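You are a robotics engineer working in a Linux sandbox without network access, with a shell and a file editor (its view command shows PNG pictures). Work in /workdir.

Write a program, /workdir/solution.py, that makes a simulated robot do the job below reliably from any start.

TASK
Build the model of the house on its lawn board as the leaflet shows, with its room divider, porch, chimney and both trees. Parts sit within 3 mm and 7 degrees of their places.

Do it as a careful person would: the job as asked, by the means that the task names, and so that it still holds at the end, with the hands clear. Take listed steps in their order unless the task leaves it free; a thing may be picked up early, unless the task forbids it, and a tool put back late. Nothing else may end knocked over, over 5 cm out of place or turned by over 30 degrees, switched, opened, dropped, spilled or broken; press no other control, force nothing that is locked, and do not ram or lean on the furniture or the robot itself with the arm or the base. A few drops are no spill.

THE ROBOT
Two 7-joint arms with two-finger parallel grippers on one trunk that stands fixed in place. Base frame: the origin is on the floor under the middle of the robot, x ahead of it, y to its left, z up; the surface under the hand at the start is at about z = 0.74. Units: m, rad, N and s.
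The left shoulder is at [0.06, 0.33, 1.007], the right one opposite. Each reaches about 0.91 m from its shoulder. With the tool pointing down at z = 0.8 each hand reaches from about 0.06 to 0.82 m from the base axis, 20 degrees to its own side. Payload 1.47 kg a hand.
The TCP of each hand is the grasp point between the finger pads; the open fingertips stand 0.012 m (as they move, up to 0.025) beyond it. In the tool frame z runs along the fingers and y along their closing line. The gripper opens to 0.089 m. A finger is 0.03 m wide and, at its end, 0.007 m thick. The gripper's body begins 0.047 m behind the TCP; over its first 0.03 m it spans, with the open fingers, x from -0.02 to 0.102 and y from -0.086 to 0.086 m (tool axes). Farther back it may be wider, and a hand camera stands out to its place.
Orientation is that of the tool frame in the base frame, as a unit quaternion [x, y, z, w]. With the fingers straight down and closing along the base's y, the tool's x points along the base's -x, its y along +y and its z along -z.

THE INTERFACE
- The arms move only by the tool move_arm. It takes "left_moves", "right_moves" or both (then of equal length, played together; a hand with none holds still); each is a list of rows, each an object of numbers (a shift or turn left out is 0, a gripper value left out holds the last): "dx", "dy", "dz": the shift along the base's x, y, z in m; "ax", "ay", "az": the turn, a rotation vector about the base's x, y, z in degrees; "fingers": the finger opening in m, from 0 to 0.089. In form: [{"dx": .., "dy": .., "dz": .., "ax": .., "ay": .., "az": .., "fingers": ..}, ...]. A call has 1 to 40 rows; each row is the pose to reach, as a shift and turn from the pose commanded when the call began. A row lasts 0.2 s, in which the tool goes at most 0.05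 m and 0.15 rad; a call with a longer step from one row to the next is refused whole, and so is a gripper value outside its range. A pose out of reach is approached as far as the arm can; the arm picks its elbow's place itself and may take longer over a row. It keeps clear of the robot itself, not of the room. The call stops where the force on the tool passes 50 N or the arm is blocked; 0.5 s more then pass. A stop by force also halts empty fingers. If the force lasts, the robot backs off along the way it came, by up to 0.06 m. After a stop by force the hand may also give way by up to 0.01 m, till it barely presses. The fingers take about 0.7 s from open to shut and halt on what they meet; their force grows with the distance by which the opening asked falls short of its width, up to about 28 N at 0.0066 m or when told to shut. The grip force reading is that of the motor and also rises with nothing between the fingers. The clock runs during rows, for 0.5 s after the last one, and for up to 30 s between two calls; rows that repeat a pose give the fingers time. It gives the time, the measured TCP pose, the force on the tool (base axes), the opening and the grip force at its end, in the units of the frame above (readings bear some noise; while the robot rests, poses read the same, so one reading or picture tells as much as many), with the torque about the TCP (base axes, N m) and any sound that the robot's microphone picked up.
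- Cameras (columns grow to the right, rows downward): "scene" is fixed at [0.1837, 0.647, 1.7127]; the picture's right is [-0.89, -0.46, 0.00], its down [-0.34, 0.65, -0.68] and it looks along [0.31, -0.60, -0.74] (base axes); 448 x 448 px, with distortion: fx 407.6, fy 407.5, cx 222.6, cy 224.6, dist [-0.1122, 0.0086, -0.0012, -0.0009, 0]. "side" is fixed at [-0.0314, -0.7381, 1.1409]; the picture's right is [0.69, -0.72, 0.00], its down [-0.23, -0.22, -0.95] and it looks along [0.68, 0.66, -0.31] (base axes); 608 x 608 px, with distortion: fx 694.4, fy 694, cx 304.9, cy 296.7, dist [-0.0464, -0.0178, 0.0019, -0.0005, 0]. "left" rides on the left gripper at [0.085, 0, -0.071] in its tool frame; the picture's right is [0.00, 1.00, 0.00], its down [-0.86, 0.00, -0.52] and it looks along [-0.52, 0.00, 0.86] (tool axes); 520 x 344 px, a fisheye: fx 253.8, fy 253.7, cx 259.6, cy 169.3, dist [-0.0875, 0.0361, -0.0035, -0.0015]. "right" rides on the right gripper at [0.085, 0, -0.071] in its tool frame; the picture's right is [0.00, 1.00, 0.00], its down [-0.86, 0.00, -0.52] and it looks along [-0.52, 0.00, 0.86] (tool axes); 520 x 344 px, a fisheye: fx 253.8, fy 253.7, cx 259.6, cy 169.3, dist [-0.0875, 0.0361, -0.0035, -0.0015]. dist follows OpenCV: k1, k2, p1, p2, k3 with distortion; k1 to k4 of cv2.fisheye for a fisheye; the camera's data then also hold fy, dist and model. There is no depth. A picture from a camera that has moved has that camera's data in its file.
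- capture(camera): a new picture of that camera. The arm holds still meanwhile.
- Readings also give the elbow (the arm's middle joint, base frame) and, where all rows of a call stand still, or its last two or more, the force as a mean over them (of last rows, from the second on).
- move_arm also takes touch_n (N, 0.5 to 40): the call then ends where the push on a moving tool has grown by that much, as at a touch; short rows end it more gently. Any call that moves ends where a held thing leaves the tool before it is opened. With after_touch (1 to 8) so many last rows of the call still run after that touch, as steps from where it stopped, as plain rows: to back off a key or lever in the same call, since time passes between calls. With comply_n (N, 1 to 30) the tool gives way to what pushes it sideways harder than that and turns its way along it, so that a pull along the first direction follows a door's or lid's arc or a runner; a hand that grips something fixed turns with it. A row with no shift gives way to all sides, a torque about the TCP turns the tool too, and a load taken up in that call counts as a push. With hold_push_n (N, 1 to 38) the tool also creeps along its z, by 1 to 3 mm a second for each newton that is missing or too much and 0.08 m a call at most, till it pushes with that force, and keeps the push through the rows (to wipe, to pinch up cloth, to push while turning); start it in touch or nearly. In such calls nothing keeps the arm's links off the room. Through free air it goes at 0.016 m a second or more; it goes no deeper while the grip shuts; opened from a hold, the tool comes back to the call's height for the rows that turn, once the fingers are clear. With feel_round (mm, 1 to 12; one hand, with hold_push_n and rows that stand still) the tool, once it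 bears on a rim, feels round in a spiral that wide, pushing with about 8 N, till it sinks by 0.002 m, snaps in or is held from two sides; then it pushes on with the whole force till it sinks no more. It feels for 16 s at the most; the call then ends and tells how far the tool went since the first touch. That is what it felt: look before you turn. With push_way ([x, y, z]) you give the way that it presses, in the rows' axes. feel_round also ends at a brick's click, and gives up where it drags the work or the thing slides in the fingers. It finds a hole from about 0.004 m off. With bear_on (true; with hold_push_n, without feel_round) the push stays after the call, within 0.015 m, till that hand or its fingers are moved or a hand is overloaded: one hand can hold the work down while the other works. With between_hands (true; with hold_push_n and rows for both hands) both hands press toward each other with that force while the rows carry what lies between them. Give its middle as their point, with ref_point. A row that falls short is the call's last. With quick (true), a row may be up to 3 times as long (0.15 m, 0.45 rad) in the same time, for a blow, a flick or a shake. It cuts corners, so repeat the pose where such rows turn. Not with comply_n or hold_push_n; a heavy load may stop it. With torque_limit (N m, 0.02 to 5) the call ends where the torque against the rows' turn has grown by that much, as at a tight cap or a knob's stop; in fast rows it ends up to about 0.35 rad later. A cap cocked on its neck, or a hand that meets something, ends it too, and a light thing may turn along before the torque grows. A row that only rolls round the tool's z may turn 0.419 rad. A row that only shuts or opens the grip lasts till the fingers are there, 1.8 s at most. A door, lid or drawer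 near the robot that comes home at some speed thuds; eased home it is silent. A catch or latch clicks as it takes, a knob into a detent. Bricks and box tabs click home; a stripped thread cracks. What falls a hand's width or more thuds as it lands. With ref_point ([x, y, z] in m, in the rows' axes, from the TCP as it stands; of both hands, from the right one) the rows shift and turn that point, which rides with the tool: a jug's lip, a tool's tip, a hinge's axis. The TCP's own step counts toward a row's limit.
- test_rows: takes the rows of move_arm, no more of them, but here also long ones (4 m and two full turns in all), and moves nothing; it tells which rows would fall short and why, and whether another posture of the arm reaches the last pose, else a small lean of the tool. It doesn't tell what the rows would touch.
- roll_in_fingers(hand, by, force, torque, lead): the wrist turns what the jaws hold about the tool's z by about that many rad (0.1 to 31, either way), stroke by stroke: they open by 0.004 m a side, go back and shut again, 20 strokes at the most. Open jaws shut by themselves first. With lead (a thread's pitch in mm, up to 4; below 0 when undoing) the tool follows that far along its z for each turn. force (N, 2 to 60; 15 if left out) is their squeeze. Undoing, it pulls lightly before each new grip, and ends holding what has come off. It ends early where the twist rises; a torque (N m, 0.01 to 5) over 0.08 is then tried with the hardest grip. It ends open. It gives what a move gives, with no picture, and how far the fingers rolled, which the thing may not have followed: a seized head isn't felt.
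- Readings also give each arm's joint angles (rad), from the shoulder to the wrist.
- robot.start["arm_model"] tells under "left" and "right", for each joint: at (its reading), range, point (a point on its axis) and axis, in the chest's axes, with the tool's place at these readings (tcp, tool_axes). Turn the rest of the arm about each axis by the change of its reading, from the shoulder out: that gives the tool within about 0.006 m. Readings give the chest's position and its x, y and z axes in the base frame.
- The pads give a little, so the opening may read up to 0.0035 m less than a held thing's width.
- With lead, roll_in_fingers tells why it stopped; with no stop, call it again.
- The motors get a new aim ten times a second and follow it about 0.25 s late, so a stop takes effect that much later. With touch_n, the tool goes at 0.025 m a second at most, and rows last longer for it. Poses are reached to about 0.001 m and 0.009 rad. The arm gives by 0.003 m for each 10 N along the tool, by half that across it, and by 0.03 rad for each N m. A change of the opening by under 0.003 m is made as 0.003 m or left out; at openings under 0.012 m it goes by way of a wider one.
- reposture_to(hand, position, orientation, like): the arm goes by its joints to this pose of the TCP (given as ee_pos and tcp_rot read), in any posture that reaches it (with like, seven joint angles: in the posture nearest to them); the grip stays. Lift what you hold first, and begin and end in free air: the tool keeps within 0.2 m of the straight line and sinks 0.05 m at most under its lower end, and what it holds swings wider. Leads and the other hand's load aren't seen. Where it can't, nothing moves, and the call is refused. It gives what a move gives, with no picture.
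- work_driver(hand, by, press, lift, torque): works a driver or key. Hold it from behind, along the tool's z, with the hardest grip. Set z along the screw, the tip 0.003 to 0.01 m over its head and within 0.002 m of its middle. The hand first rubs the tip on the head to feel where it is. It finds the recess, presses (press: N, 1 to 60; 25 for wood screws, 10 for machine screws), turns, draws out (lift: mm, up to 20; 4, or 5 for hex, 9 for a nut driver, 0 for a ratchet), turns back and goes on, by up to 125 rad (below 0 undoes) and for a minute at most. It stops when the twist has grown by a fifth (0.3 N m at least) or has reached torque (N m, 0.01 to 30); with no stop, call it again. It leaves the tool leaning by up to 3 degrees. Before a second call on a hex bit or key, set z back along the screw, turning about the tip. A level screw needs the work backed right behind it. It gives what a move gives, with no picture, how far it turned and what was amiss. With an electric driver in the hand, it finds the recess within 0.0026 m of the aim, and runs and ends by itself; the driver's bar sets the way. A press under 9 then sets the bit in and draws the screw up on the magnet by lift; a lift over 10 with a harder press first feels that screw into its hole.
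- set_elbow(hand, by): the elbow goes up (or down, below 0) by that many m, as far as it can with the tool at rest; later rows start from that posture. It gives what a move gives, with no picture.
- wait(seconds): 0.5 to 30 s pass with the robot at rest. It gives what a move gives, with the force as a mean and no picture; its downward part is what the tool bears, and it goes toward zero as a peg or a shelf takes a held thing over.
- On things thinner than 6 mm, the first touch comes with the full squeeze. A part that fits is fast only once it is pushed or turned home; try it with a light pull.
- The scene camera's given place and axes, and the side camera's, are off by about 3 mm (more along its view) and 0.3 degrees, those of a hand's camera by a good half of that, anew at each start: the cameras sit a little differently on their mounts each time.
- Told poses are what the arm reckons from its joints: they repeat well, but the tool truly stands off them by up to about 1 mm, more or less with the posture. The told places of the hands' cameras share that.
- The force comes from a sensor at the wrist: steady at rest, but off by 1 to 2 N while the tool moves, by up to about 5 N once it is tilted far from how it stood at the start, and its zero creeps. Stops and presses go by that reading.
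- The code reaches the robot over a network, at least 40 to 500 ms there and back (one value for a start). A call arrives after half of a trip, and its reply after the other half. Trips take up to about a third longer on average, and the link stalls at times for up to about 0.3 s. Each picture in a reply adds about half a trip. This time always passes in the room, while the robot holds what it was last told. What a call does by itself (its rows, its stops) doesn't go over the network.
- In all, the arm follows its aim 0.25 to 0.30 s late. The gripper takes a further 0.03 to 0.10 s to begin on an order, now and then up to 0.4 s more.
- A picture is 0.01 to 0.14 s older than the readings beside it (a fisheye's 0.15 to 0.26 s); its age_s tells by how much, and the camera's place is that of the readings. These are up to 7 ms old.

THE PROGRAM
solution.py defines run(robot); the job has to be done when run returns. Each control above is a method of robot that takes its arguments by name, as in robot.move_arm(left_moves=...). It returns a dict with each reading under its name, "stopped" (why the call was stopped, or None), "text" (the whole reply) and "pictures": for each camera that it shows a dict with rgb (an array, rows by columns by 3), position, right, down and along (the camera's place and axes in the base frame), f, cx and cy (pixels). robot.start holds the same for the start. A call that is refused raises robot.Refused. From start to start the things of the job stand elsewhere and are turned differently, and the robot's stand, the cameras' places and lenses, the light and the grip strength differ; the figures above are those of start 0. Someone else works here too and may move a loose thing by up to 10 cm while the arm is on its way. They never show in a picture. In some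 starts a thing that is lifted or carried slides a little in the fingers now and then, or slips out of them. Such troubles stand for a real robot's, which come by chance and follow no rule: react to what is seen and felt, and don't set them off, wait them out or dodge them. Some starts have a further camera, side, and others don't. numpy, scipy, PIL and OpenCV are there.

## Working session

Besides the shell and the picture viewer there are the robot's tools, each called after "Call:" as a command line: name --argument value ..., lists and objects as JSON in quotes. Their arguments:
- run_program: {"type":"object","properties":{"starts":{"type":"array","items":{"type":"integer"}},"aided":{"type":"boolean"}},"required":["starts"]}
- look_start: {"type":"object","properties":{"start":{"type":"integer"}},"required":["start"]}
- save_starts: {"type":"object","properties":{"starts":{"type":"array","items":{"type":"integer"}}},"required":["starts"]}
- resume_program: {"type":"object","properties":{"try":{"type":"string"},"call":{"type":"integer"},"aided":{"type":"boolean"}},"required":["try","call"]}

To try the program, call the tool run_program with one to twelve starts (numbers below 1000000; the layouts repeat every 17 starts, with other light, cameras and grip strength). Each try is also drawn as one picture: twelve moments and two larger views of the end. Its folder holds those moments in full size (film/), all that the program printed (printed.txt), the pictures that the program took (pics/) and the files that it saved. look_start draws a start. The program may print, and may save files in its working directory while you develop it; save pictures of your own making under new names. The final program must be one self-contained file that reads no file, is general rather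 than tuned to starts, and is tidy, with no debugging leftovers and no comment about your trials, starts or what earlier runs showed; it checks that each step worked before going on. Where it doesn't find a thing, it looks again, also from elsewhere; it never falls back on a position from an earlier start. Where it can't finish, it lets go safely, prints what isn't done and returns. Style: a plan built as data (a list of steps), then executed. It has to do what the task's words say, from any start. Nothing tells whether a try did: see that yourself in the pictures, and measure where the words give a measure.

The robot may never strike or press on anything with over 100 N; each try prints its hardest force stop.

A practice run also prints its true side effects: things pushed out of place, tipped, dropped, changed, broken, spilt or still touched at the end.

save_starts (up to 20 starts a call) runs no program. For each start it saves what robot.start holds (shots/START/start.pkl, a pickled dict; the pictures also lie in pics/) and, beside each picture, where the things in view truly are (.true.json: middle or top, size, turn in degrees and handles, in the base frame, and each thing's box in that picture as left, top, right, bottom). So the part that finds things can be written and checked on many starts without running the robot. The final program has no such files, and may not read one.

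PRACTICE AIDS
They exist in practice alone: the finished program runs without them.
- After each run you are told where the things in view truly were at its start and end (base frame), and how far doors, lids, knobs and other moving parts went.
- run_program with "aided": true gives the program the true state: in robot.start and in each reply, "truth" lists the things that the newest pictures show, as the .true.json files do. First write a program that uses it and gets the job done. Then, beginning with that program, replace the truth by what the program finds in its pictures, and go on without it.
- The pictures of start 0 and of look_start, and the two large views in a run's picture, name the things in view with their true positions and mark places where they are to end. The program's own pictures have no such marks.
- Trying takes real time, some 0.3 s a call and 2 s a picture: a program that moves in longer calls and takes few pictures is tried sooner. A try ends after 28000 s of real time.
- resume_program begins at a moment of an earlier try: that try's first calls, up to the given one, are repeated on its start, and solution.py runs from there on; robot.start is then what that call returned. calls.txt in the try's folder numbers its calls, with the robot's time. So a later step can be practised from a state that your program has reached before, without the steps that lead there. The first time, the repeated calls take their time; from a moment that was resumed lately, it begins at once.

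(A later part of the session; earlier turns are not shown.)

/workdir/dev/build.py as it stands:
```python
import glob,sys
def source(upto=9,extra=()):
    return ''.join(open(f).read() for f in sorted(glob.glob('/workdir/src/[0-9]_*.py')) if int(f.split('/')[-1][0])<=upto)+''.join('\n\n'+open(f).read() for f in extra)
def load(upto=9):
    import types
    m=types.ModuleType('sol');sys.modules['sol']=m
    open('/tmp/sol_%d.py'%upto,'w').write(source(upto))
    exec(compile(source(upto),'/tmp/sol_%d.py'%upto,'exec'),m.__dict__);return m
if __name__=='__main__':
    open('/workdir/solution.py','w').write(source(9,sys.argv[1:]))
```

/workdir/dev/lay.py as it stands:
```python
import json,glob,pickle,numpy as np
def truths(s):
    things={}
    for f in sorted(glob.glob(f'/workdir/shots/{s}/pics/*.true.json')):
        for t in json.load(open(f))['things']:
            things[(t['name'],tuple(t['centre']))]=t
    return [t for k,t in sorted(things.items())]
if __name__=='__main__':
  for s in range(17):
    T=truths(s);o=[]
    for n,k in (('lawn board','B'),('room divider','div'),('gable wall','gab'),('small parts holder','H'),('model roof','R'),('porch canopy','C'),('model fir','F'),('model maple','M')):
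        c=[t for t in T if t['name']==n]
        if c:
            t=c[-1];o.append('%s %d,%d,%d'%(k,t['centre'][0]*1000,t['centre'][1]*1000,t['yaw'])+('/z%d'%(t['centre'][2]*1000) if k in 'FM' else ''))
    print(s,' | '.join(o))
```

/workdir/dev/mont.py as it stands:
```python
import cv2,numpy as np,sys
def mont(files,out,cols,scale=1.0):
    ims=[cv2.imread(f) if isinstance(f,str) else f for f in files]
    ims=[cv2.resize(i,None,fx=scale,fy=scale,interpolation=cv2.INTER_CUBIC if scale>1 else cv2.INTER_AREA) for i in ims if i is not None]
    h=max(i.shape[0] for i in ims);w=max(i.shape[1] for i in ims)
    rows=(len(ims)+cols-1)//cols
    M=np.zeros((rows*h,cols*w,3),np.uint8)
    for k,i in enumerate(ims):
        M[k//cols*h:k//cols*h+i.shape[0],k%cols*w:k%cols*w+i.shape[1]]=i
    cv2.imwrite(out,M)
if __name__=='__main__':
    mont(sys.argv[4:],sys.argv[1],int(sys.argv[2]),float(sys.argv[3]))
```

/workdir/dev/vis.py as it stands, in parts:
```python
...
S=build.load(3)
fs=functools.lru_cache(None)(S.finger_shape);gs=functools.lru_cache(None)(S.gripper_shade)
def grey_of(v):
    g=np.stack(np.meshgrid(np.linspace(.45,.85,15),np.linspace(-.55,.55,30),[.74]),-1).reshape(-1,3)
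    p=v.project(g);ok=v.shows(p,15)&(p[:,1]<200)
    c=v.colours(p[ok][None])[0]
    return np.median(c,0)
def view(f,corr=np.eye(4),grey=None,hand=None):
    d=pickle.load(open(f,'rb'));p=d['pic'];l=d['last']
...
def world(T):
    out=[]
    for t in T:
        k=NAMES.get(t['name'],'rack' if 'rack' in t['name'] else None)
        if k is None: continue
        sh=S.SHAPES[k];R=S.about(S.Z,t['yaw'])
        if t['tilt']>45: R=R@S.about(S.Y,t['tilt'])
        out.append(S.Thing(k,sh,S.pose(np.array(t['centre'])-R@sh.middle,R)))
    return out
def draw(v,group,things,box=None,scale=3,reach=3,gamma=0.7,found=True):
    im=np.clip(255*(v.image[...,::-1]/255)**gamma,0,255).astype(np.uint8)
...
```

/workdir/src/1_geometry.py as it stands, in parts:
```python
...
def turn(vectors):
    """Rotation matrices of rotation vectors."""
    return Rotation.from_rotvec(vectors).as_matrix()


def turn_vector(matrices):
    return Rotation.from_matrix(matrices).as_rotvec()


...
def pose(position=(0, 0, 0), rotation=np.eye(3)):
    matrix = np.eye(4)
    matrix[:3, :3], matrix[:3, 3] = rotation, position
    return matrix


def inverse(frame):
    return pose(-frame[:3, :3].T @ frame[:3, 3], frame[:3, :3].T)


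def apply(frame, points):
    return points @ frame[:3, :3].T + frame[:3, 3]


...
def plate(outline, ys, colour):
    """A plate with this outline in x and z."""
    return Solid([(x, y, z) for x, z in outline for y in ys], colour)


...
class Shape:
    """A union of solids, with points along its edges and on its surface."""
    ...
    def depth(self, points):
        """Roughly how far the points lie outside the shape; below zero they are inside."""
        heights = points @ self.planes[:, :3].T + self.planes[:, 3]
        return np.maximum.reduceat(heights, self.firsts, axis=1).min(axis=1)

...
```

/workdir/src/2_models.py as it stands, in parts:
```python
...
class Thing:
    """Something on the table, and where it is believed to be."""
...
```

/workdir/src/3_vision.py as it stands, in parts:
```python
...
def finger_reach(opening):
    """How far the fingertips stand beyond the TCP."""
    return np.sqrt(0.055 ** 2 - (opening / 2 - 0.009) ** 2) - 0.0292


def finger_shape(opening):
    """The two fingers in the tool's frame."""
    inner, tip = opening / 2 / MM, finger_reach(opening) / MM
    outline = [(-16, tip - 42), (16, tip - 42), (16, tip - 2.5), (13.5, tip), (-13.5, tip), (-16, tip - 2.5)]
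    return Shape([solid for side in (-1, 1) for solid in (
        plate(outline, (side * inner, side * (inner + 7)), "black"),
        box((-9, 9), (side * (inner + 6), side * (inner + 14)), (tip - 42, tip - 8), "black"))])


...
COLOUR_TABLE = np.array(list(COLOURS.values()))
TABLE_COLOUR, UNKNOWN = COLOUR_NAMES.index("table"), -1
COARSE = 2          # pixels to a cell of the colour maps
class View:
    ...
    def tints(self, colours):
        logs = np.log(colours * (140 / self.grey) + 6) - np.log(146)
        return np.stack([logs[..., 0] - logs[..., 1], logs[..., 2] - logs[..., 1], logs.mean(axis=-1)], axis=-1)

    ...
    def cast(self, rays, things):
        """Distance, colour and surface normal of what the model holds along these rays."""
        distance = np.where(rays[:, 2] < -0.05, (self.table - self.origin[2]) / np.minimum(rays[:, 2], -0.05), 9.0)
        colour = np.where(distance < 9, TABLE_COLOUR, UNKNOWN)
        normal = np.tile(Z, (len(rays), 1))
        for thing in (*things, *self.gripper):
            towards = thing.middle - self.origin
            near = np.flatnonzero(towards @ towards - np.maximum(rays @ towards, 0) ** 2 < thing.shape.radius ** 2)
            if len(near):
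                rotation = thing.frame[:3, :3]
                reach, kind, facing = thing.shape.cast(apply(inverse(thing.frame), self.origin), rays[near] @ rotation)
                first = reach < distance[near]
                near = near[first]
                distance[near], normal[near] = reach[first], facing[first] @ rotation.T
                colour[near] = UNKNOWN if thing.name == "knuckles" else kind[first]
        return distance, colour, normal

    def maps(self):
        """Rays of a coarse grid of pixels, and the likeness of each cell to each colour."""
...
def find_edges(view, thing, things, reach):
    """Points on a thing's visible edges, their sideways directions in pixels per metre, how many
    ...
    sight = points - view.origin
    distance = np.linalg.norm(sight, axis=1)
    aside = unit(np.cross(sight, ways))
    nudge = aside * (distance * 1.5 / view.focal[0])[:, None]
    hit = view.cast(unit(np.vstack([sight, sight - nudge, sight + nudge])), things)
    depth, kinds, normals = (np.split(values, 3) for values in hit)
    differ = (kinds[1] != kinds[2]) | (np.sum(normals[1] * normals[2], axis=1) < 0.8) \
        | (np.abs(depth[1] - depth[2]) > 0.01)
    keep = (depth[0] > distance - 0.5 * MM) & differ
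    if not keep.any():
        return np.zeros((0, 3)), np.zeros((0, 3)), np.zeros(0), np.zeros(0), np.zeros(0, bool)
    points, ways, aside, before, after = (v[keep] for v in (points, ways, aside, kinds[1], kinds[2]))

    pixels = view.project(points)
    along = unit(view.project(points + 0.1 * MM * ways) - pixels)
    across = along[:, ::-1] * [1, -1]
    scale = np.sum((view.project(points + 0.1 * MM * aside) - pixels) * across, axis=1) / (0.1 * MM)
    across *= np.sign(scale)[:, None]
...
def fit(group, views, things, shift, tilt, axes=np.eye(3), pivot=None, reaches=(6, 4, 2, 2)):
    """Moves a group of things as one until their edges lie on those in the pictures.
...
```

View /workdir/view/a.png

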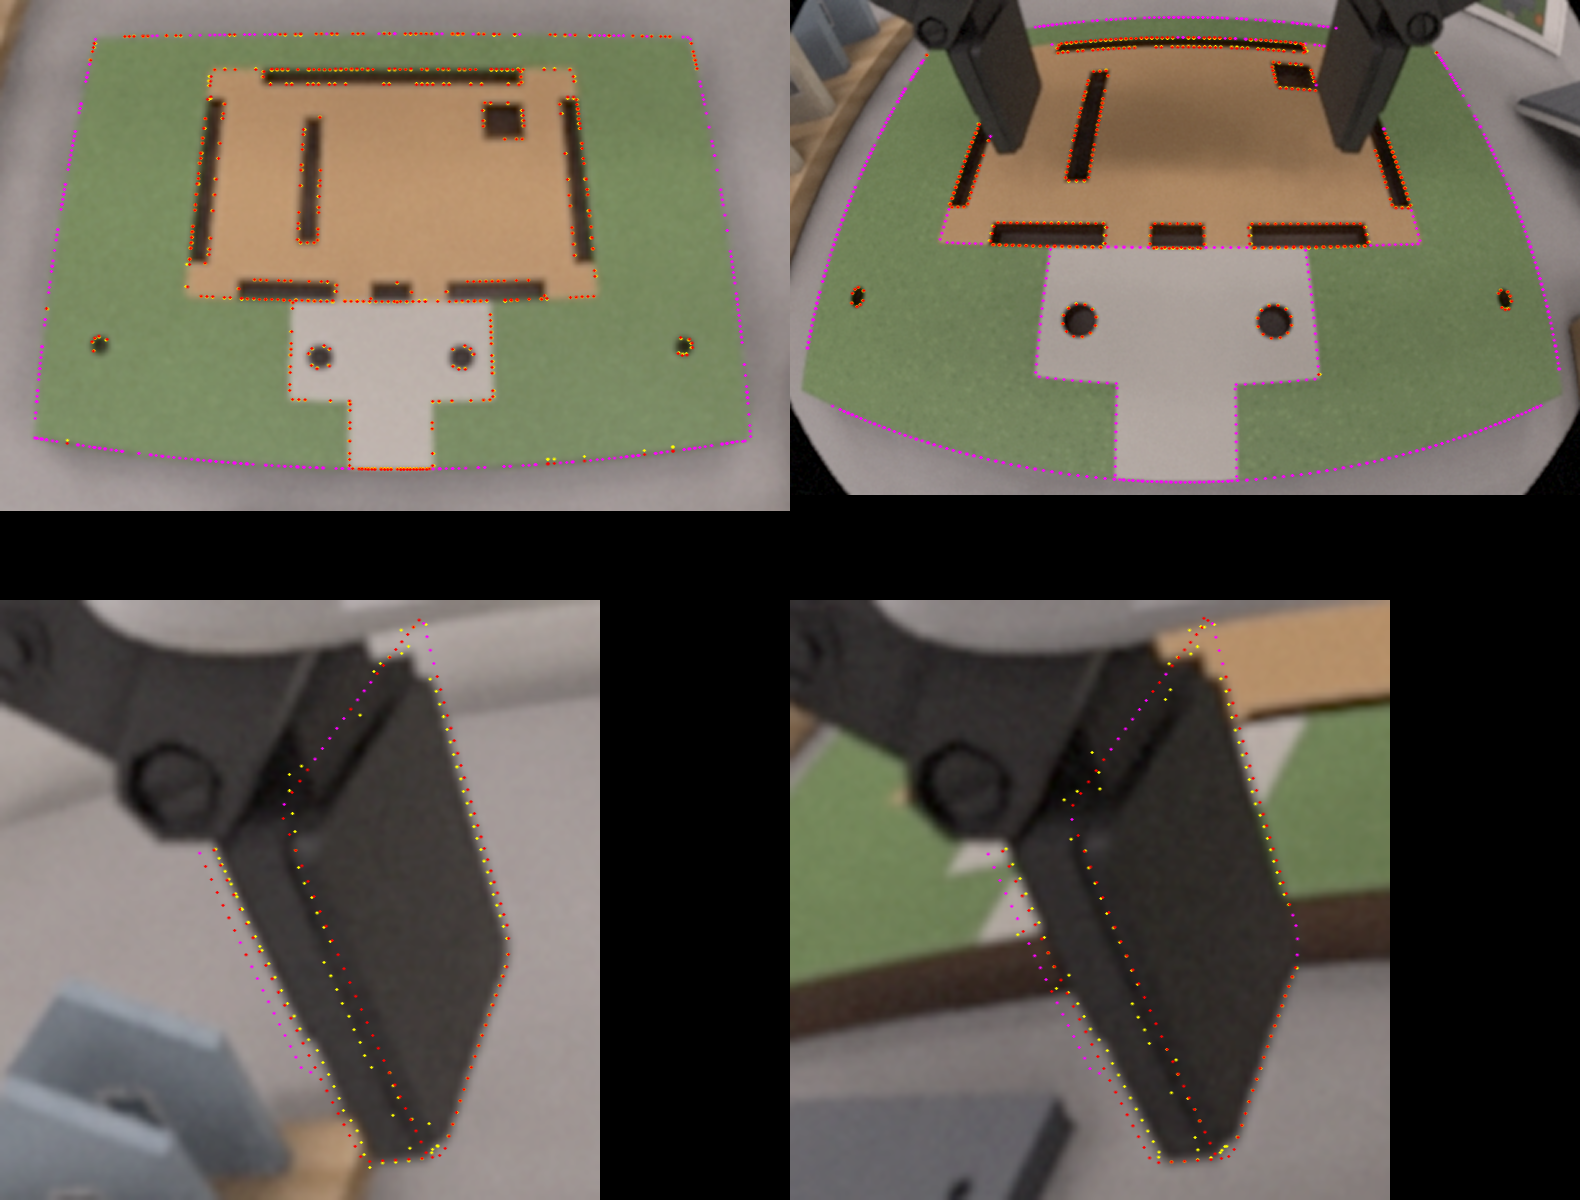

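```bash
cd /workdir/dev; python3 - <<'E'
s=open('vis.py').read()
s=s.replace("""    return np.median(c,0)
def view""","""    t=np.log(c[:,[0,2]]+6)-np.log(c[:,1:2]+6);m=np.zeros(2)
    for r in (0.25,0.1,0.05):
        ok=(np.abs(t-m).max(1)<r)&(c[:,1]>60)
        if ok.sum()<3: return np.array([140.,140,140])
        m=np.median(t[ok],0)
    return np.median(c[ok],0)
def view""")
s=s.replace("fs=functools","""_init=S.Shape.__init__
def _i(self,solids,**k):
    _init(self,solids,**k);self.solids=solids
S.Shape.__init__=_i
fs=functools""")
s=s.replace("""    return out
def draw""","""    if not any(t.name=='rack' for t in out):
        d=[t for t in out if t.name=='divider']
        if d: out.append(S.Thing('rack',S.SHAPES['rack'],d[0].frame@S.pose((0,0.088,0.008))))
    else:
        r=[t for t in out if t.name=='rack'][0]
    return out
def alltruth(s):
    T={}
    for t in truths(s): T[(t['name'],tuple(t['centre']))]=t
    import glob
    for f in glob.glob(f'/workdir/runs/006_start{s}/*.pkl'):
        for t in pickle.load(open(f,'rb'))['rep'].get('truth',[]): T[(t['name'],tuple(t['centre']))]=t
    return list(T.values())
def calib(vs):
    out=[]
    for v in vs:
        g=v.gripper[:1];t=g[0].frame
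        m=S.fit(g,[v],[],(3,3,3),(.15,.15,.15),pivot=v.origin,reaches=(10,6,4,2,2))
        out.append((S.inverse(v.camera)@t@S.inverse(g[0].frame)@v.camera,m));g[0].frame=t
    return out
def vec(T): return np.r_[T[:3,3]*1000,np.degrees(S.turn_vector(T[:3,:3]))]
def paramfit(make,p,obs,free,sig=((1,1,1),(.3,.3,.3)),its=3,psig=2.0,reach=3):
    '''obs: list of (thing,[views],others)'''
    p=dict(p)
    for it in range(its):
        sh=make(p);pert=[]
        for k in free:
            q=dict(p);q[k]+=0.01;pert.append([s.corners for s in make_solids(make,q)])
        E=[]
        for i,s in enumerate(sh.solids):
            for a,b,_,_ in s.edges:
                E.append((i,np.argmin(np.abs(s.corners-a).sum(1)),np.argmin(np.abs(s.corners-b).sum(1)),a,b))
        A=np.array([e[3] for e in E]);B=np.array([e[4] for e in E])
        dA=np.array([[(c[e[0]][e[1]]-e[3])/0.01 for e in E] for c in pert]);dB=np.array([[(c[e[0]][e[2]]-e[4])/0.01 for e in E] for c in pert])
        H=np.eye(len(free))/psig**2;g=np.zeros(len(free));res=[]
        for t,vs,others in obs:
            t.shape=sh
            if not hasattr(t,'f0'): t.f0=t.frame
            t.frame=t.f0;S.fit([t],vs,others,*sig,reaches=(6,4,2))
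            F=[S.find_edges(v,t,[t,*[o for o in others if o is not t]],reach) for v in vs]
            P,W,o,w,d=map(np.concatenate,zip(*F))
            if len(P)<6: continue
            L=S.apply(S.inverse(t.frame),P);sh_=np.clip(np.einsum('ned,ed->ne',L[:,None]-A,B-A)/np.sum((B-A)**2,1),0,1)
            e=np.linalg.norm(L[:,None]-A-sh_[...,None]*(B-A),axis=2).argmin(1);a=sh_[np.arange(len(e)),e][None,:,None]
            Jp=np.einsum('knd,nd->nk',dA[:,e]*(1-a)+dB[:,e]*a,W@t.frame[:3,:3])
            Jx=np.hstack([W,np.cross(P-t.middle,W)]);w=w/(1+(o/1.2)**2)**2
            K=np.diag(1/np.r_[np.array(sig[0])*1e-3,np.radians(sig[1])]**2)
            x=np.r_[t.middle-S.apply(t.f0,sh.middle),S.turn_vector(t.frame[:3,:3]@t.f0[:3,:3].T)]
            Hxx=np.linalg.inv(Jx.T@(Jx*w[:,None])+K);Hpx=Jp.T@(Jx*w[:,None])
            H+=Jp.T@(Jp*w[:,None])-Hpx@Hxx@Hpx.T;g+=Jp.T@(w*o)-Hpx@Hxx@(Jx.T@(w*o)-K@x);res.append(np.sqrt(np.sum(w*o*o)/max(w.sum(),1e-9)))
        d=np.linalg.solve(H,g)
        for k,x in zip(free,d): p[k]+=x
    sd=np.sqrt(np.diag(np.linalg.inv(H)))
    print('rms %.2f'%np.mean(res),' '.join('%s=%.2f(%.2f)'%(k,p[k],s) for k,s in zip(free,sd)))
    return p
def make_solids(make,q):
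    old=S.Shape
    class Fake:
        def __init__(s,solids,**k): s.solids=solids
    S.Shape=Fake
    try: return make(q).solids
    finally: S.Shape=old
def draw""")
open('vis.py','w').write(s)
E
cat > t4.py <<'E'
from vis import *
# camera from board truth
cal={}
for s in range(6):
    W=world(alltruth(s));b=[t for t in W if t.name=='board'][0];b0=b.frame
    for h in S.HANDS:
        vs=[view(f'../runs/006_start{s}/{h}{k}.pkl') for k in range(4)]
        g=np.median([v.grey for v in vs],0);o=[]
        print(s,h,np.array([v.grey for v in vs]).astype(int).tolist())
        for v in vs[2:]:
            v.grey=g;b.frame=b0
            m=S.fit([b],[v],W,(3,3,3),(.3,.3,.3),pivot=v.origin,reaches=(10,6,4,2,2))
            C=S.inverse(v.camera)@b0@S.inverse(b.frame)@v.camera;o.append(vec(C))
            print('    board',vec(C),'%.2f'%m.support,'  fingers',vec(calib([v])[0][0])[:3])
        cal[s,h]=np.mean(o,0)
pickle.dump(cal,open('cal_board.pkl','wb'))
E
python3 t4.py
```

```text
0 left [[145, 140, 140], [139, 134, 135], [149, 144, 144], [128, 123, 123]]
    board [ 0.164  0.155  1.186  0.019 -0.067 -0.159] 1.00   fingers [ 1.355 -0.303  2.371]
    board [-0.059  0.754  0.898  0.145 -0.055 -0.25 ] 0.99   fingers [ 0.372 -0.205 -1.103]
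0 right [[139, 129, 126], [127, 117, 115], [140, 128, 126], [141, 130, 128]]
    board [-1.842  0.527 -3.726 -0.141 -0.055 -0.027] 1.00   fingers [-2.128  1.058 -0.173]
    board [-2.012  1.592 -1.897  0.088 -0.019  0.028] 0.99   fingers [-2.655  1.01  -0.92 ]
1 left [[153, 148, 144], [137, 132, 129], [145, 140, 136], [143, 137, 134]]
    board [ 0.745  0.098 -1.425 -0.226 -0.021 -0.293] 1.00   fingers [-0.042  0.19   2.057]
    board [ 0.426  0.22  -0.862 -0.17   0.072 -0.221] 1.00   fingers [0.288 0.089 2.062]
1 right [[145, 141, 139], [135, 130, 128], [127, 123, 121], [143, 138, 136]]
    board [ 1.64   0.538 -2.636  0.079 -0.053 -0.011] 1.00   fingers [ 0.122  0.618 -0.862]
    board [ 0.397 -0.149 -0.376  0.078  0.107  0.053] 0.99   fingers [-0.233  0.038 -0.929]
2 left [[148, 142, 140], [136, 131, 129], [154, 148, 146], [139, 133, 131]]
    board [ 1.195 -1.277  0.754 -0.136  0.23  -0.126] 1.00   fingers [0.719 0.263 3.289]
    board [ 1.514  0.921  0.915  0.111  0.184 -0.103] 1.00   fingers [ 0.554  2.283 -1.519]
2 right [[142, 137, 136], [136, 132, 129], [133, 127, 126], [138, 132, 131]]
    board [ 2.61   0.68  -1.042 -0.009  0.159 -0.017] 1.00   fingers [ 0.643  0.956 -1.014]
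    board [ 2.347  1.419 -0.402  0.049  0.287 -0.003] 0.99   fingers [ 0.708  0.739 -1.251]
3 left [[131, 123, 119], [135, 127, 123], [144, 135, 130], [142, 133, 129]]
    board [ 1.119  2.384  1.301  0.061  0.227 -0.005] 1.00   fingers [ 0.728  1.212 -0.851]
    board [ 1.325  1.329  0.826 -0.064  0.168 -0.061] 1.00   fingers [1.036 0.798 0.329]
3 right [[147, 133, 128], [132, 119, 114], [132, 120, 114], [147, 135, 130]]
    board [ 1.606  2.729  2.513 -0.328  0.227 -0.179] 0.99   fingers [1.124 2.367 4.213]
    board [ 1.779  4.218  1.749 -0.231  0.185 -0.145] 0.99   fingers [0.951 2.172 4.468]
4 left [[122, 118, 117], [119, 115, 113], [115, 111, 110], [114, 110, 108]]
    board [ 1.329 -0.732 -2.16  -0.108  0.1    0.084] 1.00   fingers [ 0.621 -0.995  1.52 ]
    board [ 1.174 -1.034 -1.174 -0.116  0.045 -0.011] 1.00   fingers [ 0.831 -2.063 -1.895]
4 right [[149, 143, 136], [151, 144, 137], [169, 160, 153], [158, 149, 144]]
    board [ 1.498 -2.553 -0.29  -0.206 -0.184 -0.111] 0.99   fingers [ 0.391 -2.182  0.85 ]
    board [ 0.715  1.169  1.092  0.082  0.07  -0.041] 0.94   fingers [ 0.755 -0.33  -1.494]
5 left [[138, 135, 136], [144, 141, 143], [128, 126, 126], [130, 127, 128]]
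    board [ 0.803 -1.772  0.619 -0.069 -0.041 -0.065] 1.00   fingers [-1.275 -2.778  2.319]
    board [ 0.248 -0.689  1.089  0.092 -0.029 -0.039] 0.98   fingers [-0.116 -2.682 -0.679]
5 right [[159, 155, 158], [159, 155, 157], [166, 161, 163], [169, 165, 167]]
    board [ 1.176 -1.402 -5.18  -0.211 -0.019 -0.3  ] 1.00   fingers [ 0.671 -1.018 -2.572]
    board [ 0.685 -1.618 -3.12  -0.237  0.174 -0.295] 0.98   fingers [ 0.378 -1.752 -2.774]
```

```bash
cd /workdir/dev; cat > t5.py <<'E'
from vis import *
cal=pickle.load(open('cal_board.pkl','rb'))
def make(p):
    inner,tip,a,c=44.5+p['inner'],12.8+p['tip'],p['half'],p['c']
    outline=[(-a,tip-p['len']),(a,tip-p['len']),(a,tip-c),(a-c,tip),(c-a,tip),(-a,tip-c)]
    return S.Shape([s for side in (-1,1) for s in (S.plate(outline,(side*inner,side*(inner+p['th'])),'black'),
        S.box((-p['bx'],p['bx']),(side*(inner+4),side*(inner+p['by'])),(tip-p['len'],tip-p['bz']),'black'))])
obs=[]
for s in range(6):
    for h in S.HANDS:
        c=cal[s,h];C=S.pose(c[:3]/1000,S.turn(np.radians(c[3:])))
        for k in (0,1,3):
            v=view(f'../runs/006_start{s}/{h}{k}.pkl',C);obs.append((v.gripper[0],[v],[]))
p=dict(inner=0,tip=0,half=15.5,c=2.5,len=37,th=6,bx=8,by=13,bz=8)
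p=paramfit(make,p,obs,['inner','tip','half','c','th','by','bz'],its=5,sig=((.7,.7,.7),(.1,.1,.1)))
ims=[]
for t,(v,),_ in obs[:36:6]:
    ims.append(draw(v,[t],[],box=[320,200,440,320],scale=4.3))
for t,(v,),_ in obs: print((S.inverse(t.f0)@t.frame)[:3,3]*1000,v.w,end='  ')
mont(ims,'../view/a.png',3)
E
python3 t5.py
```

```text
rms 0.42 inner=0.18(0.04) tip=-2.38(0.13) half=16.06(0.03) c=2.67(0.07) th=5.88(0.04) by=12.66(0.03) bz=7.88(0.25)
[ 1.06  -0.369 -0.42 ] 0.0887  [ 1.024 -0.939 -0.388] 0.0887  [ 0.698 -0.269 -0.469] 0.0887  [0.434 0.677 0.519] 0.0887  [0.82  0.438 0.787] 0.0887  [0.28  0.649 0.526] 0.0887  [ 1.344  0.546 -0.012] 0.0888  [ 1.377  0.708 -0.147] 0.0888  [ 1.157  0.517 -0.366] 0.0888  [2.262 0.445 0.826] 0.0888  [1.732 0.663 0.557] 0.0888  [1.444 0.409 0.435] 0.0888  [1.878 0.934 1.208] 0.0888  [1.67  1.292 1.62 ] 0.0888  [1.493 1.026 0.968] 0.0888  [ 0.704  1.349 -0.278] 0.0888  [ 1.116  1.143 -0.417] 0.0888  [ 0.631  1.201 -0.826] 0.0888  [ 0.314  1.2   -0.539] 0.0888  [ 0.29   1.325 -0.808] 0.0888  [-0.123  1.354 -1.035] 0.0888  [-0.249  0.814  0.019] 0.0888  [-0.118  0.701 -0.351] 0.0888  [ 0.099  1.15  -0.22 ] 0.0888  [ 1.362  0.297 -0.294] 0.0887  [ 1.211  0.18  -0.712] 0.0887  [ 0.959  0.467 -0.543] 0.0887  [ 0.148 -0.375  0.338] 0.0887  [0.049 0.323 0.515] 0.0887  [ 0.31  -0.573  0.464] 0.0887  [ 0.583  0.938 -0.644] 0.0887  [ 0.394  0.819 -0.805] 0.0887  [ 0.048  0.582 -1.399] 0.0887  [1.416 0.6   0.864] 0.0887  [1.552 0.441 0.454] 0.0887  [1.258 0.294 0.747] 0.0887  
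```

View /workdir/view/a.png

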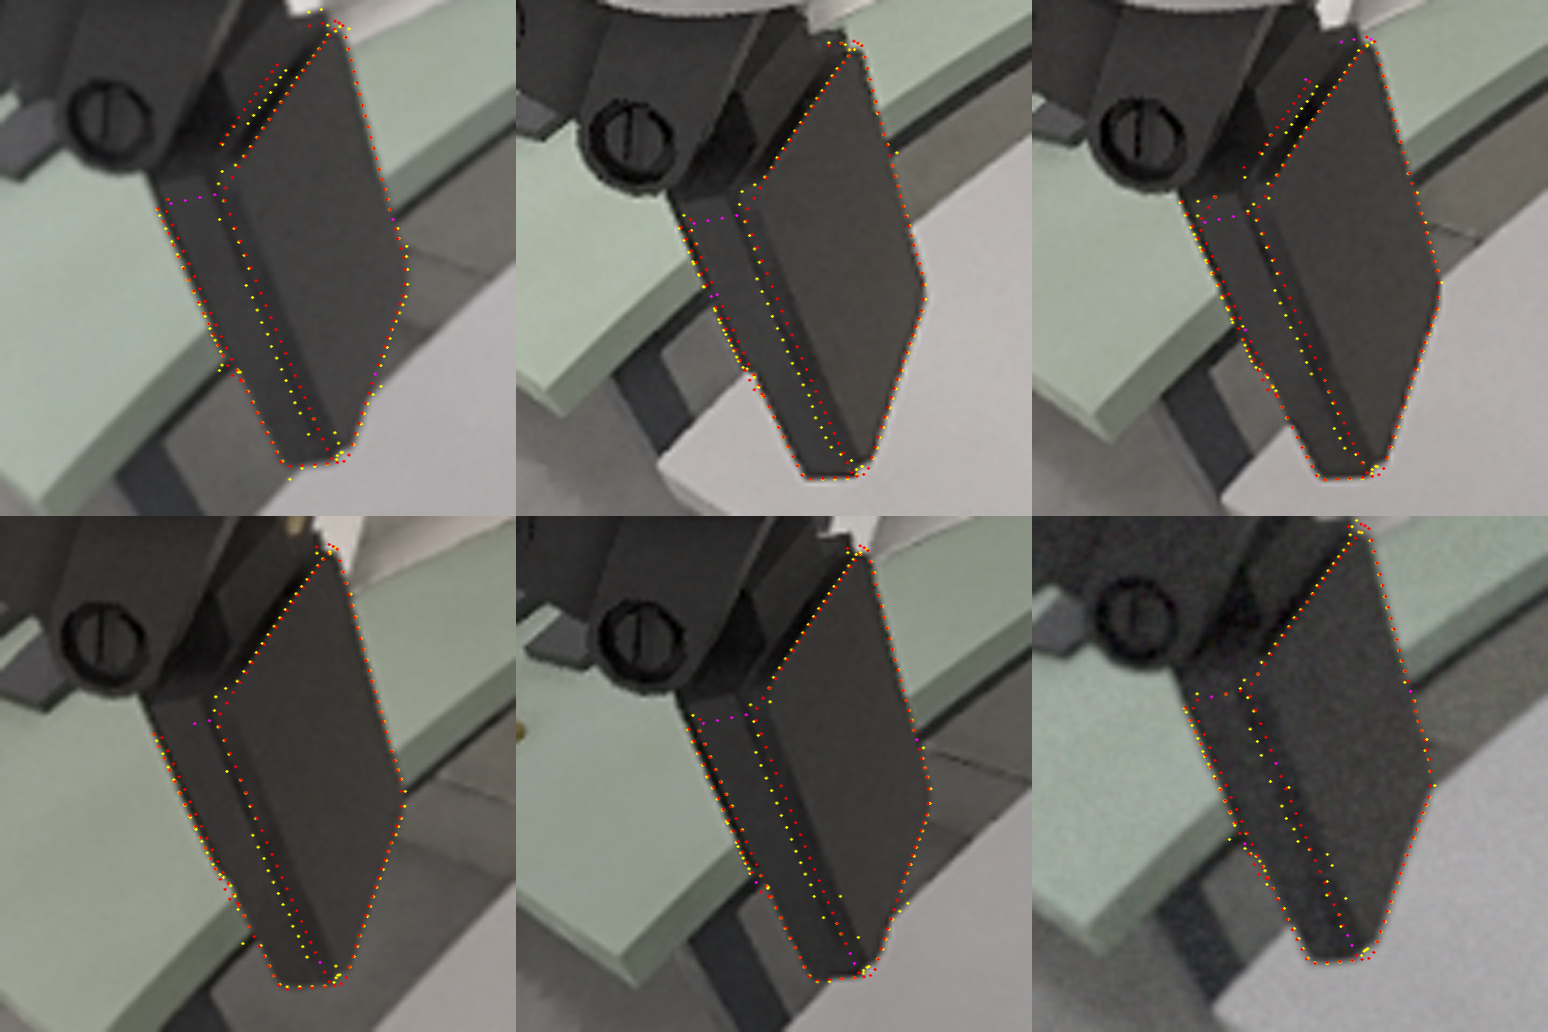

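```bash
cd /workdir/dev; python3 - <<'E'
s=open('../src/3_vision.py').read()
s=s.replace("""    inner, tip = opening / 2 / MM, finger_reach(opening) / MM
    outline = [(-16, tip - 42), (16, tip - 42), (16, tip - 2.5), (13.5, tip), (-13.5, tip), (-16, tip - 2.5)]
    return Shape([solid for side in (-1, 1) for solid in (
        plate(outline, (side * inner, side * (inner + 7)), "black"),
        box((-9, 9), (side * (inner + 6), side * (inner + 14)), (tip - 42, tip - 8), "black"))])
""","""    inner, tip = opening / 2 / MM + 0.2, finger_reach(opening) / MM - 2
    outline = [(-16, tip - 40), (16, tip - 40), (16, tip - 2.7), (13.3, tip), (-13.3, tip), (-16, tip - 2.7)]
    return Shape([solid for side in (-1, 1) for solid in (
        plate(outline, (side * inner, side * (inner + 5.9)), "black"),
        box((-8, 8), (side * (inner + 4), side * (inner + 12.7)), (tip - 40, tip - 8), "black"))])
""")
s=s.replace("""    keep = (depth[0] > distance - 0.5 * MM) & differ
""","""    keep = (depth[0] > distance - 0.5 * MM) & differ & ((kinds[1] != BLACK) | (kinds[2] != BLACK))
""")
s=s.replace("""TABLE_COLOUR, UNKNOWN = COLOUR_NAMES.index("table"), -1""","""TABLE_COLOUR, BLACK, UNKNOWN = COLOUR_NAMES.index("table"), COLOUR_NAMES.index("black"), -1""")
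s=s.replace("""        for thing in (*things, *self.gripper):
""","""        for thing in dict.fromkeys((*things, *self.gripper)):
""")
s=s.replace("""                colour[near] = UNKNOWN if thing.name == "knuckles" else kind[first]""","""                colour[near] = kind[first]""")
open('../src/3_vision.py','w').write(s)
E
cat > t6.py <<'E'
from vis import *
V={(s,h):[view(f'../runs/006_start{s}/{h}{k}.pkl') for k in range(4)] for s in range(6) for h in S.HANDS}
Ws={s:world(alltruth(s)) for s in range(6)}
for off in ((0,0),(-.5,-.5),(.5,.5)):
  R=[];Cs=[]
  for (s,h),vs in V.items():
    W=Ws[s];b=[t for t in W if t.name=='board'][0];b0=b.frame
    for v in vs: v.centre=np.array([259.6,169.3])+off
    c=np.array([vec(x[0]) for x in calib(vs)]);m=np.median(c,0);Cs.append(m)
    C=S.pose(m[:3]/1000,S.turn(np.radians(m[3:])));r=[]
    for v in vs[2:]:
        c0=v.camera;v.camera=c0@C;g=v.gripper
        S.fit([b],[v],W,(3,3,3),(.3,.3,.3),reaches=(10,6,4,2,2));r.append(np.r_[(b.frame[:3,3]-b0[:3,3])*1000,np.degrees(S.turn_vector(b.frame[:3,:3]@b0[:3,:3].T))]);b.frame=b0;v.camera=c0
    R+=r
    if off==(0,0): print(s,h,m,c.std(0)[:3],r[0][:3],r[1][:3])
  print(off,'board err mean',np.mean(R,0),'sd',np.std(R,0),'corr mean',np.mean(Cs,0),np.std(Cs,0))
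E
python3 t6.py
```

```text
0 left [ 0.528  0.972  2.459  0.023 -0.004 -0.029] [0.238 0.207 0.038] [ 1.178  0.931 -0.851] [ 1.224  0.698 -0.678]
0 right [-2.546  2.137 -2.478  0.011  0.016  0.048] [0.192 0.214 0.5  ] [ 1.197 -0.156 -0.35 ] [ 0.961 -0.162  0.877]
1 left [ 0.186  1.441 -0.08   0.008  0.005 -0.054] [0.149 0.148 0.061] [ 0.488 -0.213 -1.033] [ 0.423 -1.145 -1.12 ]
1 right [ 0.597  1.935 -0.752  0.015  0.001 -0.015] [0.227 0.397 0.035] [ 2.465 -0.667 -0.706] [ 2.19  -0.424  1.147]
2 left [0.783 1.829 0.988 0.016 0.012 0.   ] [0.137 0.289 0.224] [ 1.691 -1.674  1.178] [ 1.204 -2.346  1.053]
2 right [1.719 1.366 0.623 0.017 0.025 0.043] [0.097 0.265 0.284] [ 1.619 -1.686 -1.413] [ 1.071 -2.809 -1.142]
3 left [0.405 1.62  2.151 0.007 0.013 0.025] [0.093 0.231 0.072] [-0.314 -1.82  -0.483] [-0.241 -2.07  -0.761]
3 right [ 1.314  3.744  2.497  0.014  0.015 -0.017] [0.145 0.146 0.191] [-0.89  -1.252 -0.168] [-1.21  -1.938 -2.27 ]
4 left [ 0.946 -0.048 -0.308  0.014  0.023  0.016] [0.192 0.2   0.216] [ 0.872 -0.91  -1.335] [ 0.477 -0.472 -1.006]
4 right [ 1.341 -0.385  0.552  0.014  0.013  0.006] [0.312 0.195 0.201] [1.008 1.121 0.336] [-1.012  0.069 -0.048]
5 left [-0.393 -1.381  2.278  0.025  0.007  0.007] [0.153 0.323 0.159] [ 0.691 -0.856 -1.581] [-0.015 -0.438 -0.685]
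5 right [ 0.962  0.415 -3.875 -0.    -0.024 -0.132] [0.15  0.185 0.281] [ 1.351 -0.132 -0.516] [ 1.211 -1.553 -0.504]
(0, 0) board err mean [ 0.735 -0.829 -0.502  0.029  0.064 -0.09 ] sd [0.932 1.011 0.874 0.101 0.139 0.079] corr mean [ 0.487  1.137  0.338  0.014  0.009 -0.009] [1.062 1.288 1.92  0.006 0.013 0.046]
(-0.5, -0.5) board err mean [ 1.17  -0.321 -0.078  0.082 -0.001 -0.053] sd [0.896 0.987 1.006 0.107 0.144 0.079] corr mean [ 0.233  0.923  0.396  0.016  0.002 -0.016] [1.064 1.288 1.917 0.007 0.014 0.046]
(0.5, 0.5) board err mean [ 0.29  -1.339 -0.921 -0.025  0.128 -0.127] sd [0.992 1.045 0.873 0.098 0.137 0.083] corr mean [ 0.745  1.354  0.282  0.011  0.015 -0.   ] [1.062 1.286 1.923 0.007 0.012 0.047]
```

```bash
cd /workdir/dev; sed -i 's|finger_reach(opening) / MM - 2$|finger_reach(opening) / MM - 2.5|' ../src/3_vision.py; cat > t7.py <<'E'
from vis import *
cal={};data={k:[] for k in S.COLOURS};poses={}
for s in range(6):
    W=world(alltruth(s));V=[]
    for h in S.HANDS:
        vs=[view(f'../runs/006_start{s}/{h}{k}.pkl') for k in range(4)]
        m=np.median([vec(x[0]) for x in calib(vs)],0);cal[s,h]=S.pose(m[:3]/1000,S.turn(np.radians(m[3:])))
        for v in vs: v.camera=v.camera@cal[s,h]
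        V+=vs
    o=[]
    for t in W:
        if t.name=='rack': t.frame=[x for x in W if x.name=='divider'][0].frame@S.pose((0,0.088,0.008))
        m=S.fit([t],V,W,(2,2,1),(.3,.3,1.5),reaches=(4,3,2));o.append('%s %.2f'%(t.name,m.support))
    print(s,o);poses[s]=[(t.name,t.frame) for t in W]
    for v in V:
        rays,ok,_=v.maps();sh=ok.shape
        d,c,n=v.cast(rays.reshape(-1,3),W);P=v.origin+rays.reshape(-1,3)*d[:,None]
        b=[t for t in W if t.name=='board'][0].frame[:3,3]
        c[(c==0)&((np.abs(P[:,0]-b[0])>0.18)|(np.abs(P[:,1]-b[1])>0.5))]=-1
        c[(c==S.BLACK)&(np.arange(len(c))//sh[1]>140)]=-1
        c=c.reshape(sh);small=cv2.resize(v.image,None,fx=.5,fy=.5,interpolation=cv2.INTER_AREA);T=v.tints(small)
        for i,k in enumerate(S.COLOURS):
            m=cv2.erode(((c==i)&ok).astype(np.uint8),np.ones((3,3) if k not in('hole','bark','pane') else (2,2)))>0
            if m.any(): data[k].append(T[m][np.random.permutation(m.sum())[:400]])
pickle.dump(cal,open('cal.pkl','wb'));pickle.dump(poses,open('poses.pkl','wb'))
for k,v in data.items():
    if v:
        v=np.vstack(v);q=np.percentile(v,[5,50,95],axis=0);print('%-8s'%k,len(v),'med',q[1].round(2),'5%',q[0].round(2),'95%',q[2].round(2),'corr',np.corrcoef(v.T)[2,:2].round(1))
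E
python3 t7.py
```

```text
0 ['doorway wall 0.88', 'gable 0.86', 'gable 0.87', 'board 0.99', 'chimney 0.95', 'door 0.93', 'fir 0.21', 'maple 0.99', 'roof 0.97', 'canopy 0.93', 'column 0.90', 'column 0.96', 'divider 0.98', 'holder 0.97', 'window wall 0.82', 'rack 0.96']
1 ['doorway wall 0.88', 'gable 0.96', 'gable 0.95', 'chimney 0.92', 'door 0.93', 'fir 0.33', 'maple 0.85', 'roof 0.91', 'canopy 0.79', 'column 0.91', 'column 0.92', 'divider 0.99', 'holder 0.87', 'window wall 0.81', 'board 0.92', 'rack 0.96']
2 ['doorway wall 0.84', 'gable 0.73', 'gable 0.94', 'board 0.99', 'chimney 0.91', 'door 0.98', 'fir 0.33', 'maple 1.00', 'roof 0.92', 'canopy 0.88', 'column 0.91', 'column 0.95', 'divider 0.93', 'holder 0.96', 'window wall 0.79', 'rack 0.88']
3 ['doorway wall 0.81', 'gable 0.87', 'gable 0.90', 'board 0.99', 'chimney 0.93', 'door 0.99', 'fir 0.24', 'maple 0.99', 'roof 0.93', 'canopy 0.97', 'column 0.88', 'column 0.94', 'divider 0.99', 'holder 0.99', 'window wall 0.70', 'rack 0.96']
4 ['doorway wall 0.81', 'gable 0.91', 'gable 0.90', 'board 0.98', 'chimney 0.92', 'door 0.99', 'fir 0.34', 'maple 0.99', 'roof 0.93', 'canopy 0.89', 'column 0.91', 'column 0.96', 'divider 0.94', 'holder 0.98', 'window wall 0.74', 'rack 0.93']
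5 ['doorway wall 0.86', 'gable 0.88', 'gable 0.81', 'board 0.99', 'chimney 0.94', 'door 0.94', 'fir 0.30', 'maple 0.97', 'roof 0.92', 'canopy 0.96', 'column 0.92', 'column 0.97', 'divider 0.96', 'holder 0.96', 'window wall 0.73', 'rack 0.88']
table    19200 med [ 0.  0. -0.] 5% [-0.01 -0.01 -0.23] 95% [0.01 0.01 0.09] corr [-0.1  0.4]
lawn     19114 med [-0.27 -0.5  -0.36] 5% [-0.29 -0.54 -0.47] 95% [-0.25 -0.44 -0.29] corr [0.3 0.5]
soil     1513 med [ 0.2  -0.18 -1.35] 5% [ 0.1  -0.37 -1.58] 95% [ 0.27 -0.07 -1.05] corr [-0.3  0.4]
floor    15578 med [ 0.23 -0.4  -0.08] 5% [ 0.22 -0.42 -0.16] 95% [ 0.24 -0.37 -0.02] corr [-0.4  0.1]
white    7431 med [ 0.   -0.04  0.23] 5% [-0.01 -0.05  0.16] 95% [ 0.01 -0.03  0.27] corr [-0.8  0.6]
hole     4309 med [ 0.24 -0.42 -1.3 ] 5% [-0.15 -0.73 -1.93] 95% [ 0.41 -0.04 -0.49] corr [-0.3  0.3]
wood     18704 med [ 0.19 -0.31 -0.13] 5% [ 0.16 -0.36 -0.66] 95% [ 0.22 -0.26  0.05] corr [-0.6  0.5]
yellow   5149 med [ 0.22 -0.96 -0.39] 5% [ 0.18 -1.04 -0.59] 95% [ 0.24 -0.79 -0.07] corr [-0.9  0.4]
cream    6815 med [ 0.06 -0.15 -0.18] 5% [ 0.03 -0.19 -0.71] 95% [ 0.1  -0.1   0.23] corr [-0.8  0.7]
blue     6466 med [-0.13  0.09 -0.44] 5% [-0.15  0.06 -0.9 ] 95% [-0.09  0.12 -0.07] corr [-0.5  0.4]
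pane     1530 med [-0.03  0.02 -0.79] 5% [-0.12 -0.08 -1.29] 95% [ 0.05  0.11 -0.24] corr [ 0.6 -0.7]
red      774 med [ 0.86 -0.18 -0.9 ] 5% [ 0.63 -0.3  -1.17] 95% [ 0.97 -0.03 -0.28] corr [-0.5  0.8]
brick    2661 med [ 0.46 -0.14 -0.68] 5% [ 0.37 -0.18 -0.91] 95% [ 0.56 -0.1  -0.52] corr [-0.6  0.5]
stone    1164 med [-0.   -0.03 -0.01] 5% [-0.01 -0.05 -0.15] 95% [ 0.01 -0.02  0.02] corr [-0.5  0.5]
slate    14771 med [-0.05  0.08 -0.48] 5% [-0.07  0.06 -0.8 ] 95% [-0.04  0.1  -0.37] corr [0.1 0.3]
orange   2088 med [ 0.5  -0.63 -0.36] 5% [ 0.48 -0.67 -0.61] 95% [ 0.53 -0.58 -0.22] corr [-0.7  0.5]
bark     264 med [-0.    0.01 -0.28] 5% [-0.3  -0.25 -1.27] 95% [0.1  0.07 0.03] corr [0.3 0.6]
needles  1586 med [-0.33 -0.24 -0.8 ] 5% [-0.38 -0.28 -1.21] 95% [-0.    0.06 -0.24] corr [0.5 0.6]
black    19200 med [ 0.01 -0.02 -1.35] 5% [-0.04 -0.09 -1.74] 95% [ 0.06  0.03 -0.01] corr [-0.1 -0.3]
```

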